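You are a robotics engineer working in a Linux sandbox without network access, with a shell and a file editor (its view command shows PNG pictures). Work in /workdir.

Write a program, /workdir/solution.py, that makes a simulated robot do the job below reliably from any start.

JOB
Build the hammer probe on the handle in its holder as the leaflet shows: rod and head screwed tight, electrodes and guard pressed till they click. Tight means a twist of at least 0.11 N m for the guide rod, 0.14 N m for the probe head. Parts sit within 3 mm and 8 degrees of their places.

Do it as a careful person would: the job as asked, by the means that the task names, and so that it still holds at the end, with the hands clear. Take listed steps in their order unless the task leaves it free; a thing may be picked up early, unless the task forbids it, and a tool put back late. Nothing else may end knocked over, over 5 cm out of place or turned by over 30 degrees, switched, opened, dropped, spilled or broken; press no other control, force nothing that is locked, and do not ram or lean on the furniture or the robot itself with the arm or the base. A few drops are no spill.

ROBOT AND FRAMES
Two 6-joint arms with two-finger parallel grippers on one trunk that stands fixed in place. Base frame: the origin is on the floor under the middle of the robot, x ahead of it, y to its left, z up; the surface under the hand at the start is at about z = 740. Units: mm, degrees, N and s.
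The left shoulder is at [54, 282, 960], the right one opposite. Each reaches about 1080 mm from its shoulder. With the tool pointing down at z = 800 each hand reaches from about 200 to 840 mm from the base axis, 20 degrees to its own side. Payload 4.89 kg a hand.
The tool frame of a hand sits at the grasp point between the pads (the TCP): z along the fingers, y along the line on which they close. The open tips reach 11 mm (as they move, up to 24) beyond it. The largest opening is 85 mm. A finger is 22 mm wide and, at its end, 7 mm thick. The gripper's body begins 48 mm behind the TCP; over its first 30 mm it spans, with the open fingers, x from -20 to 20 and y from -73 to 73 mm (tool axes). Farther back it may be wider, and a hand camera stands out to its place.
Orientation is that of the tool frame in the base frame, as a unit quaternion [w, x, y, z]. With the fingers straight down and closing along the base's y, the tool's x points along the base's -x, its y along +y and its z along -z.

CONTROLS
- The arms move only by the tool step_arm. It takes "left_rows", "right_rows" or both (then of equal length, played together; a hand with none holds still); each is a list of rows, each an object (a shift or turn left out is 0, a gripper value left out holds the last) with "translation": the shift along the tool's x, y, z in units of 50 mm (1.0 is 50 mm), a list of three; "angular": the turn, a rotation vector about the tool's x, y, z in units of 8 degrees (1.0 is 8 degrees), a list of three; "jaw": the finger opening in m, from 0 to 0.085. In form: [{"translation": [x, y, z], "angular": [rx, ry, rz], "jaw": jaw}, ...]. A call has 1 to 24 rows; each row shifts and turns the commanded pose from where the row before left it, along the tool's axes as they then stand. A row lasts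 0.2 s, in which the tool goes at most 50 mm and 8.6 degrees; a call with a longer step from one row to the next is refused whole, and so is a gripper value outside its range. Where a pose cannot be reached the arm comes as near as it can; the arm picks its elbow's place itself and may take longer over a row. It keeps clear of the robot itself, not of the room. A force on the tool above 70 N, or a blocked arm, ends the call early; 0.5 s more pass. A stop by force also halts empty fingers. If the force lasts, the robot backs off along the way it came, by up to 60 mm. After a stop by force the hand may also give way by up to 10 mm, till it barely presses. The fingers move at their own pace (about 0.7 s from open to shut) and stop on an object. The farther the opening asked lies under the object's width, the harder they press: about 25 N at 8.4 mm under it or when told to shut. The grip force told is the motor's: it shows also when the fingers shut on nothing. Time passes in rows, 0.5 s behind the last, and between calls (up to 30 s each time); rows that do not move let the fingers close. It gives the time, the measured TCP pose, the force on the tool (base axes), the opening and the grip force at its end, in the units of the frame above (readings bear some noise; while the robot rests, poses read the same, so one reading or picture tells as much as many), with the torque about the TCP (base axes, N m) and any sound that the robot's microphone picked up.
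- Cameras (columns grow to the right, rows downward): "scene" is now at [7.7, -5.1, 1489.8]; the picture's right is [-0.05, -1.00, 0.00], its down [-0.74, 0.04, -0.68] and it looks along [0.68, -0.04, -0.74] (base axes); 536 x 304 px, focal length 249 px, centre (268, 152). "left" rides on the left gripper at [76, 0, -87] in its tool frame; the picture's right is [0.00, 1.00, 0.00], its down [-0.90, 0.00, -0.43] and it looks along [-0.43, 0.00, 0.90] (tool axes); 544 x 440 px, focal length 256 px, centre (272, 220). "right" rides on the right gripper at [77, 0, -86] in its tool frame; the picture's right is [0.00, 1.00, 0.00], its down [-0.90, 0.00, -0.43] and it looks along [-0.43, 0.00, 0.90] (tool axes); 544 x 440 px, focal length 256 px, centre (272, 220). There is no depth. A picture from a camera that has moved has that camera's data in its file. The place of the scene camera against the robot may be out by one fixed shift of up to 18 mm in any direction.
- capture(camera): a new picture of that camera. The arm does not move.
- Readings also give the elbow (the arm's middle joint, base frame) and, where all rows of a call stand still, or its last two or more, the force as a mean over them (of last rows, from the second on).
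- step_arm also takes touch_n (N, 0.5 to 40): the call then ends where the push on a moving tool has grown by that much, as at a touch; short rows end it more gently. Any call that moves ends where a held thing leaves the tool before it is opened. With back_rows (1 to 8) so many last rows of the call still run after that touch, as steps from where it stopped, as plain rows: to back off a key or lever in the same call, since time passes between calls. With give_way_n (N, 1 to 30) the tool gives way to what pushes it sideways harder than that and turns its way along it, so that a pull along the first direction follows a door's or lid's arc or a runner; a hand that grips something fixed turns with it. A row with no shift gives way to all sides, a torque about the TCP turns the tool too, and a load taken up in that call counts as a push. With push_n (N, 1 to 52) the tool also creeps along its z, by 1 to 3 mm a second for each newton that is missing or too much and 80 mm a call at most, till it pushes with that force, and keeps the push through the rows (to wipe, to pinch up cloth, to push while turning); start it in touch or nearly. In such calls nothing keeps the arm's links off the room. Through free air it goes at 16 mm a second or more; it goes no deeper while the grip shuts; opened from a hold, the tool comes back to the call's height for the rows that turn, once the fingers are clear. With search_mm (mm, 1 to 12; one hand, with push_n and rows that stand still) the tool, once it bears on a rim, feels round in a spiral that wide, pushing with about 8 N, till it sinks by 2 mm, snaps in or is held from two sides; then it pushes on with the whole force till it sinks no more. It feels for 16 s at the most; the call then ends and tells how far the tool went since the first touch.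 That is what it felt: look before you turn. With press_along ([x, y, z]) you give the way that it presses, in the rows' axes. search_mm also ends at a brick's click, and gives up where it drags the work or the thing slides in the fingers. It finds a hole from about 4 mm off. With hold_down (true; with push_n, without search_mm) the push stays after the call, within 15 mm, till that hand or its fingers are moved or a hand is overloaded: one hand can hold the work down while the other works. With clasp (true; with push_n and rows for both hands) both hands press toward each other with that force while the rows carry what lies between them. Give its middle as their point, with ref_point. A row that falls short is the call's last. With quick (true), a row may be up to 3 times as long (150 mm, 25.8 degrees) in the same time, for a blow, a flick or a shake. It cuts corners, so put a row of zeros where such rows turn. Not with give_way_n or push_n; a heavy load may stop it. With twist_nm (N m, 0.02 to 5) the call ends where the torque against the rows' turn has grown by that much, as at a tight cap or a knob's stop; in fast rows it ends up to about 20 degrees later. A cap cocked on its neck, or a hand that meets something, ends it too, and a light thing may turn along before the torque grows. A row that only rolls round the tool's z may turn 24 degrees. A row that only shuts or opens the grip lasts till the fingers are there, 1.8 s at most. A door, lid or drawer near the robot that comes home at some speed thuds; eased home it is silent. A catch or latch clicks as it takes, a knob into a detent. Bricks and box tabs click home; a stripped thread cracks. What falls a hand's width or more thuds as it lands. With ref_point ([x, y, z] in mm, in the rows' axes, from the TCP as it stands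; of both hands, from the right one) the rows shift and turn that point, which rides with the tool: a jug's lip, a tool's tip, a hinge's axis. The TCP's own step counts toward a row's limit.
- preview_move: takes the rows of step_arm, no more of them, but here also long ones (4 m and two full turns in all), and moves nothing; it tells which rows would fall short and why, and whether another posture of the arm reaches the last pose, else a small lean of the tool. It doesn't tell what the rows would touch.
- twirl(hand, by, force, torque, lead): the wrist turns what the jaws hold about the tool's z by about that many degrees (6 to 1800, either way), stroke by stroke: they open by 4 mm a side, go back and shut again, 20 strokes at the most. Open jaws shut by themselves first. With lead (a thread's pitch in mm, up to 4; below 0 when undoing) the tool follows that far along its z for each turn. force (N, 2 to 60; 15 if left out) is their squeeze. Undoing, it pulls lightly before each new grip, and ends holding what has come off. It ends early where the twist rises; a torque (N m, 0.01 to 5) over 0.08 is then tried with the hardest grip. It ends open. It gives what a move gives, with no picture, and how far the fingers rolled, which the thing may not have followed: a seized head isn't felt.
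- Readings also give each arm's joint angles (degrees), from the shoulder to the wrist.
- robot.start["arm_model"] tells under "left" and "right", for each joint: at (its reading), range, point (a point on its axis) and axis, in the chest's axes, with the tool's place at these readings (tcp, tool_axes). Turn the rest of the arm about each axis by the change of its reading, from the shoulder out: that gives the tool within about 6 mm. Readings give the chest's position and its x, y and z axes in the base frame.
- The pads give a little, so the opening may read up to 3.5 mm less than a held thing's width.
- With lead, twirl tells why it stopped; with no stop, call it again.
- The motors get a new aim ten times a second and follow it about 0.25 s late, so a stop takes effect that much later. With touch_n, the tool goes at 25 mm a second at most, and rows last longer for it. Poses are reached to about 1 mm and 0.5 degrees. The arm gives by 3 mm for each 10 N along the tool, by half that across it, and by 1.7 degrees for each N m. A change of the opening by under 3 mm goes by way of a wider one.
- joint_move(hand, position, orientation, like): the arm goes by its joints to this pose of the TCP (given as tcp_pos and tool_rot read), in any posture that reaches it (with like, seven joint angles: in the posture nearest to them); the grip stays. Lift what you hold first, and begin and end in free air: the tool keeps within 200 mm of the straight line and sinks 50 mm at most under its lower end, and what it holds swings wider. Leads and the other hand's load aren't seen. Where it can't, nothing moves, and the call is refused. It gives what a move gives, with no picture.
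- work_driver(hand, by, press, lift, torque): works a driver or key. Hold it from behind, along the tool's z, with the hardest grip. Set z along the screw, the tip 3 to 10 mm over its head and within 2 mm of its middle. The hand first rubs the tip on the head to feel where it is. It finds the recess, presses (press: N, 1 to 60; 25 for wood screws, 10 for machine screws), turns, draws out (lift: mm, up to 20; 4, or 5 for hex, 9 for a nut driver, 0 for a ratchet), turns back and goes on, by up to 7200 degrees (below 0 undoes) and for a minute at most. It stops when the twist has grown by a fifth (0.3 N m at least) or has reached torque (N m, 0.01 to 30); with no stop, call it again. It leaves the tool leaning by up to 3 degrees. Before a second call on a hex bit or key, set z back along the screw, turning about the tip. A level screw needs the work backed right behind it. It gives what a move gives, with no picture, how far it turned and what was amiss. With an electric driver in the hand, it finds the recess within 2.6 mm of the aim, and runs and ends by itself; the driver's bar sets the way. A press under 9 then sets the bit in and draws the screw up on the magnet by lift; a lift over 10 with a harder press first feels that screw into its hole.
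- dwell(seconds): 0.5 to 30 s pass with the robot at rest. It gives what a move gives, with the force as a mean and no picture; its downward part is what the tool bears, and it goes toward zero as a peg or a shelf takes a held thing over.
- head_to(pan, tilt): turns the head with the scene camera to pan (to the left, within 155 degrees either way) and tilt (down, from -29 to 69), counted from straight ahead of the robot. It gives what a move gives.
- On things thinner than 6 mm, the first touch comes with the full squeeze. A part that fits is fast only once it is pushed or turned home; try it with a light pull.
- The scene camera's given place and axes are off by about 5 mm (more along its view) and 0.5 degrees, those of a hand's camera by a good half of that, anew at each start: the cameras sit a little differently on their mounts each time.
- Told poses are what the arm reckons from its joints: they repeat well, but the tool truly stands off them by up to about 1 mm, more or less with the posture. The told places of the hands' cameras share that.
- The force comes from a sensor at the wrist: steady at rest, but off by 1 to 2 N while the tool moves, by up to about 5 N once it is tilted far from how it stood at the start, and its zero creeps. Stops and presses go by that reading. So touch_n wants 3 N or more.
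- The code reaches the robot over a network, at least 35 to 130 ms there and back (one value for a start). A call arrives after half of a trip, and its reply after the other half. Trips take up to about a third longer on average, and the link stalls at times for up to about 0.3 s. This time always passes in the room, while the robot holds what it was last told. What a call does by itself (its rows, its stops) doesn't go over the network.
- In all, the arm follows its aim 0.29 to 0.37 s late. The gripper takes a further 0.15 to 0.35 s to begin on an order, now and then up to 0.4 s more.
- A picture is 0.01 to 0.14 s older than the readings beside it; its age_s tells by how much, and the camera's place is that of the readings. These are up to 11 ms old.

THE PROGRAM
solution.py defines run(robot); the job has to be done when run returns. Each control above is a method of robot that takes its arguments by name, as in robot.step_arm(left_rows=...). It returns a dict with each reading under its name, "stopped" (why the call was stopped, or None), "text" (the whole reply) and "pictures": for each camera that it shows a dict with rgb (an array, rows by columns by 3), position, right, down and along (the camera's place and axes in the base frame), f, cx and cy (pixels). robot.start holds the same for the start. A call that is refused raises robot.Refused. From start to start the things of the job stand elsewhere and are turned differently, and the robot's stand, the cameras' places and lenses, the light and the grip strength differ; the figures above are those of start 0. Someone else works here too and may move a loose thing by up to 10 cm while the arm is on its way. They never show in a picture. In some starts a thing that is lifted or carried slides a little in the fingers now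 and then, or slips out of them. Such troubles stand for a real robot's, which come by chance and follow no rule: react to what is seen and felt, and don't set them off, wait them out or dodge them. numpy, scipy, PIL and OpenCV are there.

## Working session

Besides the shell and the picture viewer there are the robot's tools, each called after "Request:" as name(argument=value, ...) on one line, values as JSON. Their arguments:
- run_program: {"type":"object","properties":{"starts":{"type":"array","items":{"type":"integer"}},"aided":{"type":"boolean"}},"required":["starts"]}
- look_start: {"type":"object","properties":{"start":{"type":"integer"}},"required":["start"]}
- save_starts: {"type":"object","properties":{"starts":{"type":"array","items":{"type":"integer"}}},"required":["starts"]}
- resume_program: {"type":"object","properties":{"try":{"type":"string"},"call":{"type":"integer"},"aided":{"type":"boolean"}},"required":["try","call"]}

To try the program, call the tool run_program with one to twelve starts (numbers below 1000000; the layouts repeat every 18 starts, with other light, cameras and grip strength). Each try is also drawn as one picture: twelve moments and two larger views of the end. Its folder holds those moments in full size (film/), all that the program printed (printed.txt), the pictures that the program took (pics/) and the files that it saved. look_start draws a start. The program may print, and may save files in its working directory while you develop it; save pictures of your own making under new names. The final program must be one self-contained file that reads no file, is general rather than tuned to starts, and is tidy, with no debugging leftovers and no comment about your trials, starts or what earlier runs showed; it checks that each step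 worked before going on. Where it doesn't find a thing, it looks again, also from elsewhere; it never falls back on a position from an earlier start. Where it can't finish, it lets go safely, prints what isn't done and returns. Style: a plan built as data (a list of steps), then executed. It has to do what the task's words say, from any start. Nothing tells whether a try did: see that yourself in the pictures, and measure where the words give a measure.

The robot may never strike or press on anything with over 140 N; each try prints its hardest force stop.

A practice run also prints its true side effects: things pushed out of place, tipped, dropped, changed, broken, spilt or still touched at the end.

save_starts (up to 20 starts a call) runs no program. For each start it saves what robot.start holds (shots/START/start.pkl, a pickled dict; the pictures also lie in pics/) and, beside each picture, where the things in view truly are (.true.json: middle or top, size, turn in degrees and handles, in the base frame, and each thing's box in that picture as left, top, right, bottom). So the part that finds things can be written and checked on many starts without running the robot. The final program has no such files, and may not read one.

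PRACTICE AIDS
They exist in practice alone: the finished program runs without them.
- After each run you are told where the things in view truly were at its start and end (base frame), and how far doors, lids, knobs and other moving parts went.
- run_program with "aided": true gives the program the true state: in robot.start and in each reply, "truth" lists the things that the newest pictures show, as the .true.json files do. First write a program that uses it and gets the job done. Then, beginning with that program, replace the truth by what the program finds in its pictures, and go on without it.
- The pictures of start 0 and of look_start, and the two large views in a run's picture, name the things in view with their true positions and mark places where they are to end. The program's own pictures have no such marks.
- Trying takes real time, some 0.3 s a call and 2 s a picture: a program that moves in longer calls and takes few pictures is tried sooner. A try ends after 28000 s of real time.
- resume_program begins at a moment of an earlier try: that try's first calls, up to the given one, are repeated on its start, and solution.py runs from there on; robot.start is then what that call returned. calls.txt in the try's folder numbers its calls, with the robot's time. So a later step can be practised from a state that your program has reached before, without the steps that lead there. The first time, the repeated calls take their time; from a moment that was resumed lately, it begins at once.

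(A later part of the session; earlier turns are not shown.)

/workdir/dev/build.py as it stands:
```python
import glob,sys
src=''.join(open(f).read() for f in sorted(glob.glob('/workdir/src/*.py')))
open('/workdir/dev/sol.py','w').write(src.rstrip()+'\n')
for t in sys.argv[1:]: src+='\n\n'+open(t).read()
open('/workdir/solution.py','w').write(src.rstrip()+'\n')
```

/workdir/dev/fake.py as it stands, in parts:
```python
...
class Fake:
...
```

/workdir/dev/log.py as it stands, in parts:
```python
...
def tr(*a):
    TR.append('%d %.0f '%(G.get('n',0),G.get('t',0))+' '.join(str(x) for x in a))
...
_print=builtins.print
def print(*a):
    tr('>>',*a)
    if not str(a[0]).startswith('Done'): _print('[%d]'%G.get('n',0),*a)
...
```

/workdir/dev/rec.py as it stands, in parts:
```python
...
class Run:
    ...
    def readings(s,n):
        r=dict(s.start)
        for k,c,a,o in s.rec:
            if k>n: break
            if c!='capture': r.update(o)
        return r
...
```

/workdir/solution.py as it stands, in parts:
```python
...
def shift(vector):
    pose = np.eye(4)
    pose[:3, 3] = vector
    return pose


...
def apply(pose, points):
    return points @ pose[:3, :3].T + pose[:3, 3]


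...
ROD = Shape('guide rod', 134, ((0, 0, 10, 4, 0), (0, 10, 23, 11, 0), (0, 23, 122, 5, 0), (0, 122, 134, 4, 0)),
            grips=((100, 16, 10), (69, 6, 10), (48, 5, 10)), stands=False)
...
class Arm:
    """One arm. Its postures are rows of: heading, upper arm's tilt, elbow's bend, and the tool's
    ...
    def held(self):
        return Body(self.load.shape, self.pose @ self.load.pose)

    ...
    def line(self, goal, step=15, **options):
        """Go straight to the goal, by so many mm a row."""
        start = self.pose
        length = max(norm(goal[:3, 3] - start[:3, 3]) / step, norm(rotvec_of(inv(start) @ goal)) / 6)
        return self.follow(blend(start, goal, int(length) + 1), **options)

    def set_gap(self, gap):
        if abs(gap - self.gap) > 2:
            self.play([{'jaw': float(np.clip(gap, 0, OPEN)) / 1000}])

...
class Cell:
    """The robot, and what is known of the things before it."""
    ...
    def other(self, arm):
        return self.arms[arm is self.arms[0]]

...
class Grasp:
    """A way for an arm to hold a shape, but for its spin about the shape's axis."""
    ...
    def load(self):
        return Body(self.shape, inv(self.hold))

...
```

```bash
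cd /workdir && awk '$1>=325 && $1<=385' runs/023_start48/trace.txt | cut -c1-210; for s in 40 48; do grep "twists ->" runs/023_start$s/trace.txt | awk '{printf "%s:%s%s ", $1,$5,$6 $7}'; echo; done
```

```text
325 604    r 1  jaw 64.0 p [712.2, 80.3, 963.7] F [-0.3, 0.2, -0.3] Tz 0.0 oF [-2.0, 1.7, 1.2] 0.12 gap 64.7 0.1 
326 607    r 7   p [711.9, 80.8, 1038.1] F [-0.3, 0.3, -0.8] Tz -0.01 oF [-1.9, 1.7, 1.1] 0.1 gap 64.7 0.0 
326 607 let_go 
327 608    l 1  jaw 54.0 p [708.5, 90.6, 812.0] F [-1.7, 2.0, 1.0] Tz 0.08 oF [-0.3, -0.2, -0.3] 0.0 gap 53.8 0.1 
328 610    l 7   p [694.4, 146.4, 860.2] F [-2.3, 1.2, -0.3] Tz 0.17 oF [-0.2, -0.3, -0.3] -0.01 gap 53.8 0.0 
328 610 examine 
329 614    r 16   p [480.6, -379.8, 1030.6] F [-0.2, 0.2, 0.3] Tz -0.01 oF [-1.9, 1.5, 0.1] 0.12 gap 64.7 0.0 
330 616    l 4   p [699.0, 154.2, 936.4] F [-1.5, 1.9, 1.0] Tz 0.07 oF [-0.1, -0.2, -0.1] 0.0 gap 53.8 0.1 
331 618    l 5   p [702.6, 131.2, 1056.1] F [-2.2, 1.6, 0.3] Tz 0.16 oF [0.0, -0.4, -0.5] -0.01 gap 53.8 0.1 
333 620    l 8   p [672.1, 112.4, 1056.5] F [-0.3, 2.0, 0.4] Tz -0.18 oF [-0.6, -0.1, 0.2] -0.02 gap 53.8 0.0 
334 620 refine sight_probe probe [332, 334] score 0.60 moved [0.6, 0.2, 0.5] 0.4 err[0.7, -0.2, -0.6] tilt 0/0 yaw -0/-88.0
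334 620 refine examine probe head [332, 334] merit 0.52 err[0.7, -0.0, -0.9] tilt 0/0 yaw 141/141.0
334 620 >> Done: screw the probe head onto the rod
334 620 ===== press the first electrode into the head
334 620 inspect 
335 622    l 4   p [680.4, 142.2, 995.7] F [-0.6, 2.3, 0.7] Tz -0.17 oF [-0.4, -0.1, 0.0] 0.0 gap 53.8 0.2 
336 624    l 5   p [687.6, 156.3, 871.4] F [-0.7, 1.3, 0.5] Tz -0.07 oF [-0.7, 0.2, 0.0] 0.0 gap 53.8 0.1 
338 627    l 10   p [697.5, 158.5, 872.0] F [-1.9, 1.0, 0.2] Tz 0.13 oF [-0.3, 0.2, -0.4] -0.01 gap 53.8 0.1 
339 627 best_fit electrode [337, 339] merit 0.48 err[0.2, -0.7, -0.4] tilt 1/0 yaw 0/-162.0
339 627 take ('left', 'electrode', 17.5, 12, np.int64(0), 9)
340 629    l 1  jaw 30.0 p [697.5, 158.5, 872.1] F [-2.0, 1.1, 0.5] Tz 0.16 oF [-0.3, -0.3, -0.3] 0.0 gap 30.0 0.1 
341 631    l 5   p [701.7, 167.9, 858.2] F [-1.0, 0.9, -0.7] Tz 0.04 oF [-0.4, -0.1, -0.2] -0.01 gap 30.0 0.1 
342 631 refine confirm electrode [342] score 0.38 moved [0.1, 0.1, -0.4] 0.4 err[0.3, -0.6, -0.8] tilt 1/0 yaw 0/-162.0
342 631 refine confirm electrode [337, 339, 342] score 0.41 moved [0.0, 0.0, -0.2] 0.2 err[0.2, -0.7, -0.6] tilt 1/0 yaw 0/-162.0
343 632    l 3   p [699.3, 161.3, 823.2] F [-0.7, 1.2, 0.5] Tz 0.03 oF [-0.1, 0.2, 0.0] 0.0 gap 30.0 0.1 
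344 635    l 9 {'touch_n': 7}  p [697.8, 152.4, 784.2] F [-0.8, 0.7, 0.7] Tz 0.03 oF [0.1, -0.1, -0.1] -0.01 gap 30.0 0.0 
345 635 refine confirm electrode [345] score 0.35 moved [-0.2, 0.1, -0.1] 0.5 err[-0.0, -0.6, -0.7] tilt 1/0 yaw 0/-162.0
345 635 refine confirm electrode [337, 339, 342, 345] score 0.40 moved [-0.1, 0.0, -0.1] 0.1 err[0.1, -0.7, -0.7] tilt 1/0 yaw 0/-162.0
346 637    l 1  jaw 2.0 p [697.9, 152.5, 784.2] F [-0.6, 1.0, 0.5] Tz 0.02 oF [-0.1, -0.3, 0.0] -0.01 gap 11.7 26.8 
347 638    l 4   p [698.2, 152.5, 799.0] F [-0.6, 0.8, -0.7] Tz 0.02 oF [-0.1, 0.2, 0.0] -0.02 gap 11.7 26.2 
348 640    l 5   p [697.8, 152.5, 864.9] F [-0.9, 1.5, 0.2] Tz 0.01 oF [-0.3, -0.3, 0.1] -0.01 gap 11.7 26.3 
349 642    l 6   p [704.0, 170.8, 974.7] F [-1.2, 0.6, -0.2] Tz 0.02 oF [-0.6, -0.3, 0.0] -0.02 gap 11.7 26.5 
350 644    l 6   p [722.1, 75.8, 1033.7] F [-1.5, 1.2, -0.5] Tz 0.03 oF [-0.6, 0.0, -0.1] -0.01 gap 11.7 27.3 
350 644 watch 
351 648    r 15   p [645.1, 42.8, 1033.8] F [0.8, 3.4, -0.4] Tz -0.39 oF [-0.9, 0.2, 0.0] 0.02 gap 64.7 0.1 
352 649    l 2   p [723.6, 75.2, 1033.4] F [-0.2, 0.2, -0.3] Tz 0.01 oF [0.3, 3.0, -0.2] -0.36 gap 11.7 26.3 
354 649 refine sight_load electrode [353, 354] score 0.34 moved [0.2, 0.6, 1.6] 0.5 err[0.3, -0.0, 0.1] tilt 0/1 yaw 6/-155.0
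354 649 refine sight_probe probe [353, 354] score 0.53 moved [0.1, 0.2, 0.9] 0.3 err[1.2, -0.1, 0.3] tilt 0/0 yaw -39/-88.0
354 649 >> Setback (press the first electrode into the head): the electrode has shifted in the hand
354 649 stand_back 
355 653    r 15   p [479.7, -379.3, 1028.7] F [0.2, 0.3, 0.1] Tz -0.02 oF [-0.9, 0.7, 0.1] 0.02 gap 64.7 0.0 
356 655    l 5 {'touch_n': 12}  p [723.4, 75.3, 1042.0] F [-1.4, 0.8, -0.4] Tz 0.04 oF [0.0, 0.0, 0.0] -0.01 gap 11.7 26.9 
357 656    l 1   p [723.5, 75.3, 1042.0] F [-1.6, 0.8, -0.5] Tz 0.04 oF [0.1, -0.3, 0.3] -0.03 gap 11.7 26.4 
357 656 ===== press the first electrode into the head
358 658    l 4   p [721.8, 76.0, 1033.1] F [-1.2, 1.2, 0.3] Tz 0.03 oF [0.2, -0.1, 0.3] -0.02 gap 11.7 26.8 
358 658 watch 
359 661    r 15   p [646.6, 43.2, 1035.7] F [0.4, 3.2, -0.3] Tz -0.4 oF [-0.8, 1.0, -0.5] 0.01 gap 64.7 0.1 
360 662    l 2   p [721.8, 76.1, 1033.1] F [-0.3, 0.9, -0.5] Tz 0.0 oF [0.6, 3.1, -0.1] -0.35 gap 11.7 26.7 
362 662 refine sight_load electrode [361, 362] score 0.41 moved [0.2, 0.7, 0.6] 1.8 err[0.4, 0.6, 1.3] tilt 2/1 yaw 21/-141.0
362 662 refine sight_probe probe [361, 362] score 0.49 moved [0.2, 0.1, 0.1] 0.2 err[1.6, -0.0, 0.5] tilt 0/0 yaw -39/-88.0
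363 664    l 4   p [720.7, 74.1, 1016.7] F [-0.6, 0.5, 0.2] Tz 0.0 oF [0.7, 3.3, 0.0] -0.38 gap 11.7 26.3 
365 664 refine sight_load electrode [364, 365] score 0.42 moved [-0.0, 0.2, 0.1] 0.2 err[0.4, 1.1, 1.0] tilt 0/2 yaw 21/-141.0
365 664 refine sight_probe probe [364, 365] score 0.49 moved [0.0, 0.1, -0.0] 0.0 err[1.6, 0.1, 0.5] tilt 0/0 yaw -39/-88.0
366 669    r 15   p [481.0, -380.4, 1031.9] F [-0.4, 0.0, -0.3] Tz -0.02 oF [-0.6, 0.4, -0.2] 0.01 gap 64.7 0.1 
367 670    l 5   p [720.7, 75.1, 1008.9] F [-0.9, 0.8, -0.2] Tz 0.02 oF [-0.3, -0.2, 0.0] -0.01 gap 11.7 26.5 
368 673    l 9 {'touch_n': 4}  p [721.0, 74.7, 994.6] F [-0.8, 0.3, 1.3] Tz 0.02 oF [-0.3, -0.1, 0.0] -0.02 gap 11.7 26.3 stopped in row 9 (left hand): the force on the tool changed  heard: snap
368 673 let_go 
369 674    l 1  jaw 30.0 p [721.0, 74.6, 994.6] F [-1.2, 0.5, 0.2] Tz 0.03 oF [-0.4, 0.0, -0.1] -0.01 gap 29.6 0.1 
370 676    l 5   p [720.9, 74.8, 1049.3] F [-0.2, 0.6, -0.4] Tz 0.0 oF [-0.3, -0.1, -0.3] -0.01 gap 29.6 0.3 
370 676 examine 
371 678    l 5   p [717.9, 95.2, 1095.7] F [-1.2, 0.5, 0.4] Tz 0.04 oF [0.1, -0.1, 0.0] -0.01 gap 29.6 0.0 
373 680    l 6   p [708.2, 147.1, 1069.1] F [-2.3, 1.4, 0.9] Tz 0.22 oF [-0.5, -0.1, 0.1] -0.01 gap 29.6 0.1 
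374 680 refine sight_probe probe [372, 374] score 0.54 moved [0.0, -0.3, -0.6] 0.2 err[1.7, -0.1, -0.2] tilt 0/0 yaw -39/-88.0
374 680 refine examine electrode [372, 374] merit 0.56 err[0.4, 0.8, -0.4] tilt 2/0 yaw -39/-141.0
374 680 >> Done: press the first electrode into the head
374 680 ===== press the second electrode into the head
374 680 inspect 
375 682    l 5   p [643.1, 111.7, 982.9] F [-1.5, 1.5, 0.8] Tz 0.15 oF [-0.5, -0.5, -0.3] 0.0 gap 29.6 0.1 
376 684    l 6   p [564.7, 61.3, 870.7] F [-1.6, 1.3, 0.7] Tz 0.12 oF [-0.2, -0.1, 0.2] -0.01 gap 29.6 0.0 
378 686    l 7   p [541.5, 16.7, 862.0] F [-1.1, 0.8, 0.5] Tz 0.0 oF [-0.5, 0.1, 0.0] -0.01 gap 29.6 0.1 
379 686 best_fit electrode [377, 379] merit 0.67 err[0.1, -0.2, -0.1] tilt 1/0 yaw 0/100.0
379 686 take ('left', 'electrode', 17.5, 0, np.int64(0), 9)
380 689    l 4   p [563.0, 53.9, 860.7] F [-0.7, 0.5, 0.0] Tz 0.0 oF [-0.6, -0.7, 0.2] -0.01 gap 29.6 0.0 
381 689 refine confirm electrode [381] score 0.44 moved [0.1, 0.1, -0.1] 0.1 err[0.3, -0.1, -0.2] tilt 1/0 yaw 0/100.0
381 689 refine confirm electrode [377, 379, 381] score 0.50 moved [0.0, -0.0, -0.1] 0.1 err[0.2, -0.2, -0.2] tilt 1/0 yaw 0/100.0
382 690    l 3   p [563.2, 52.6, 824.7] F [-0.7, 0.3, 0.1] Tz 0.0 oF [-0.4, -0.5, 0.2] -0.01 gap 29.6 0.2 
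383 693    l 9 {'touch_n': 7}  p [563.0, 51.9, 785.7] F [-0.8, 0.7, 0.1] Tz 0.0 oF [-0.3, -0.2, 0.1] -0.01 gap 29.6 0.0 
384 693 refine confirm electrode [384] score 0.39 moved [0.0, 0.1, -0.0] 0.5 err[0.2, -0.1, -0.3] tilt 1/0 yaw -0/100.0
384 693 refine confirm electrode [377, 379, 381, 384] score 0.48 moved [-0.0, 0.0, -0.1] 0.2 err[0.1, -0.2, -0.3] tilt 1/0 yaw 0/100.0
385 694    l 1  jaw 2.0 p [562.9, 51.9, 785.8] F [-0.9, 0.8, 0.0] Tz 0.0 oF [-0.4, -0.3, 0.1] -0.01 gap 12.1 27.0 
116:[-0.27-0.13] 119:[-0.05-0.04] 121:[-0.1-0.01] 123:[-0.130.05] 125:[-0.070.02] 127:[-0.030.02] 129:[-0.110.] 131:[-0.080.03] 133:[-0.040.04] 298:[0.0.23] 301:[0.160.42] 303:[0.170.4] 305:[0.160.46] 307:[0.180.46] 309:[0.20.45] 311:[0.20.46] 313:[0.180.48] 315:[0.190.48] 317:[0.230.52] 
115:[-0.15-0.14] 118:[-0.1-0.08] 120:[-0.02-0.06] 122:[0.05-0.06] 124:[0.04-0.02] 126:[0.06-0.06] 128:[0.1-0.12] 130:[0.17-0.03] 132:[0.230.08] 317:[-0.02-0.18] 320:[0.170.03] 322:[0.180.04] 324:[0.190.07] 
```

View /workdir/runs/023_start48/film.png

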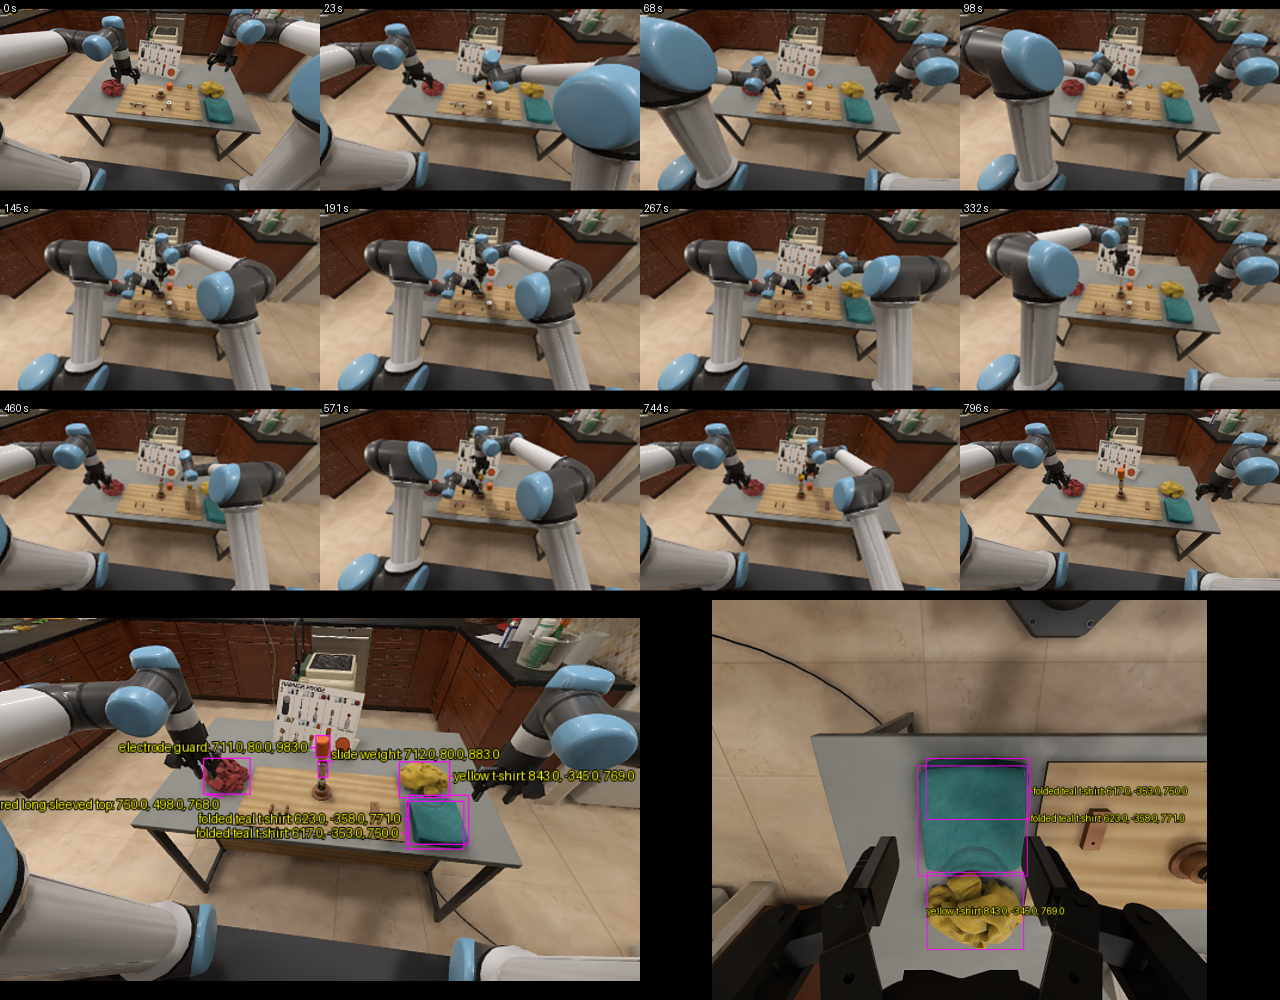

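```bash
cd /workdir && cat > dev/fault.py <<'EOF'
# ---- dev fault injector: lets go of a carried part at a random moment
F=dict(rng=None,plan={},count=0)
_play=Arm.play
def _fplay(arm,rows,**o):
    if F['rng'] is None: F['rng']=np.random.default_rng(int(arm.cell.readings['pictures'].get('scene',next(iter(arm.cell.readings['pictures'].values())))['rgb'].sum())%100000)
    key=G.get('step')
    if arm.load and not o and 'jaw' not in rows[0] and not arm.cell.other(arm).grasp:
        if key not in F['plan']: F['plan'][key]=int(F['rng'].integers(0,7)) if F['rng'].random()<CHANCE.get(arm.load.shape.name,0.4) else -1
        F['plan'][key]-=1
        if F['plan'][key]==-1:
            k=int(F['rng'].integers(1,len(rows)+1)); _play(arm,rows[:k]); w=arm.grasp.width
            _print('[%d] FAULT'%G['n'],arm.load.shape.name,np.round(apply(inv(arm.cell.board),arm.held.middle)))
            tr('FAULT',arm.load.shape.name)
            _play(arm,[{'jaw':(w+6)/1000}]); _play(arm,[{'jaw':(w-arm.grasp.shape.squeeze)/1000}])
            rows=rows[k:]
    return _play(arm,rows,**o)
Arm.play=_fplay
_co2=carry_out
def carry_out(cell,step,*a):
    G['step']=step.text
    return _co2(cell,step,*a)
CHANCE={'guide rod':0.7,'buffer':0.25,'electrode':0.6}
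EOF
python dev/build.py dev/log.py dev/fault.py && cat > /tmp/t.py <<'EOF'
import importlib.util,sys,numpy as np
from fake import Fake
spec=importlib.util.spec_from_file_location('s','/workdir/solution.py'); m=importlib.util.module_from_spec(spec); sys.modules['s']=m; spec.loader.exec_module(m)
r=Fake(3); print(list(r.start.keys())[:40])
c=m.Cell(r); a=c.arms[0]; m.G['n']=1
c.readings.setdefault('pictures',{'scene':{'rgb':np.ones((3,3,3))}})
a.grasp=m.Grasp(a,m.ROD,*m.ROD.grips[0]); a.set_gap(10); a.load=a.grasp.load; m.G['step']='x'; m.CHANCE['guide rod']=1
try:
    for i in range(9): a.line(m.shift((0,0,-20))@a.pose)
except m.Failed as e: print('Failed',e)
EOF
dev/py /tmp/t.py
```

```text
['stopped', 'text', 't', 'left_tcp_pos', 'left_tool_rot', 'left_ft_force', 'left_ft_torque', 'left_finger_gap', 'left_grip_force', 'left_joint angles', 'left_elbow', 'right_tcp_pos', 'right_tool_rot', 'right_ft_force', 'right_ft_torque', 'right_finger_gap', 'right_grip_force', 'right_joint angles', 'right_elbow', 'chest position', 'chest axes', 'head pan, tilt', 'pictures', 'arm_model', 'truth']
[1] FAULT guide rod [-15. 296. 183.]
Failed the guide rod slipped out of the left hand
```

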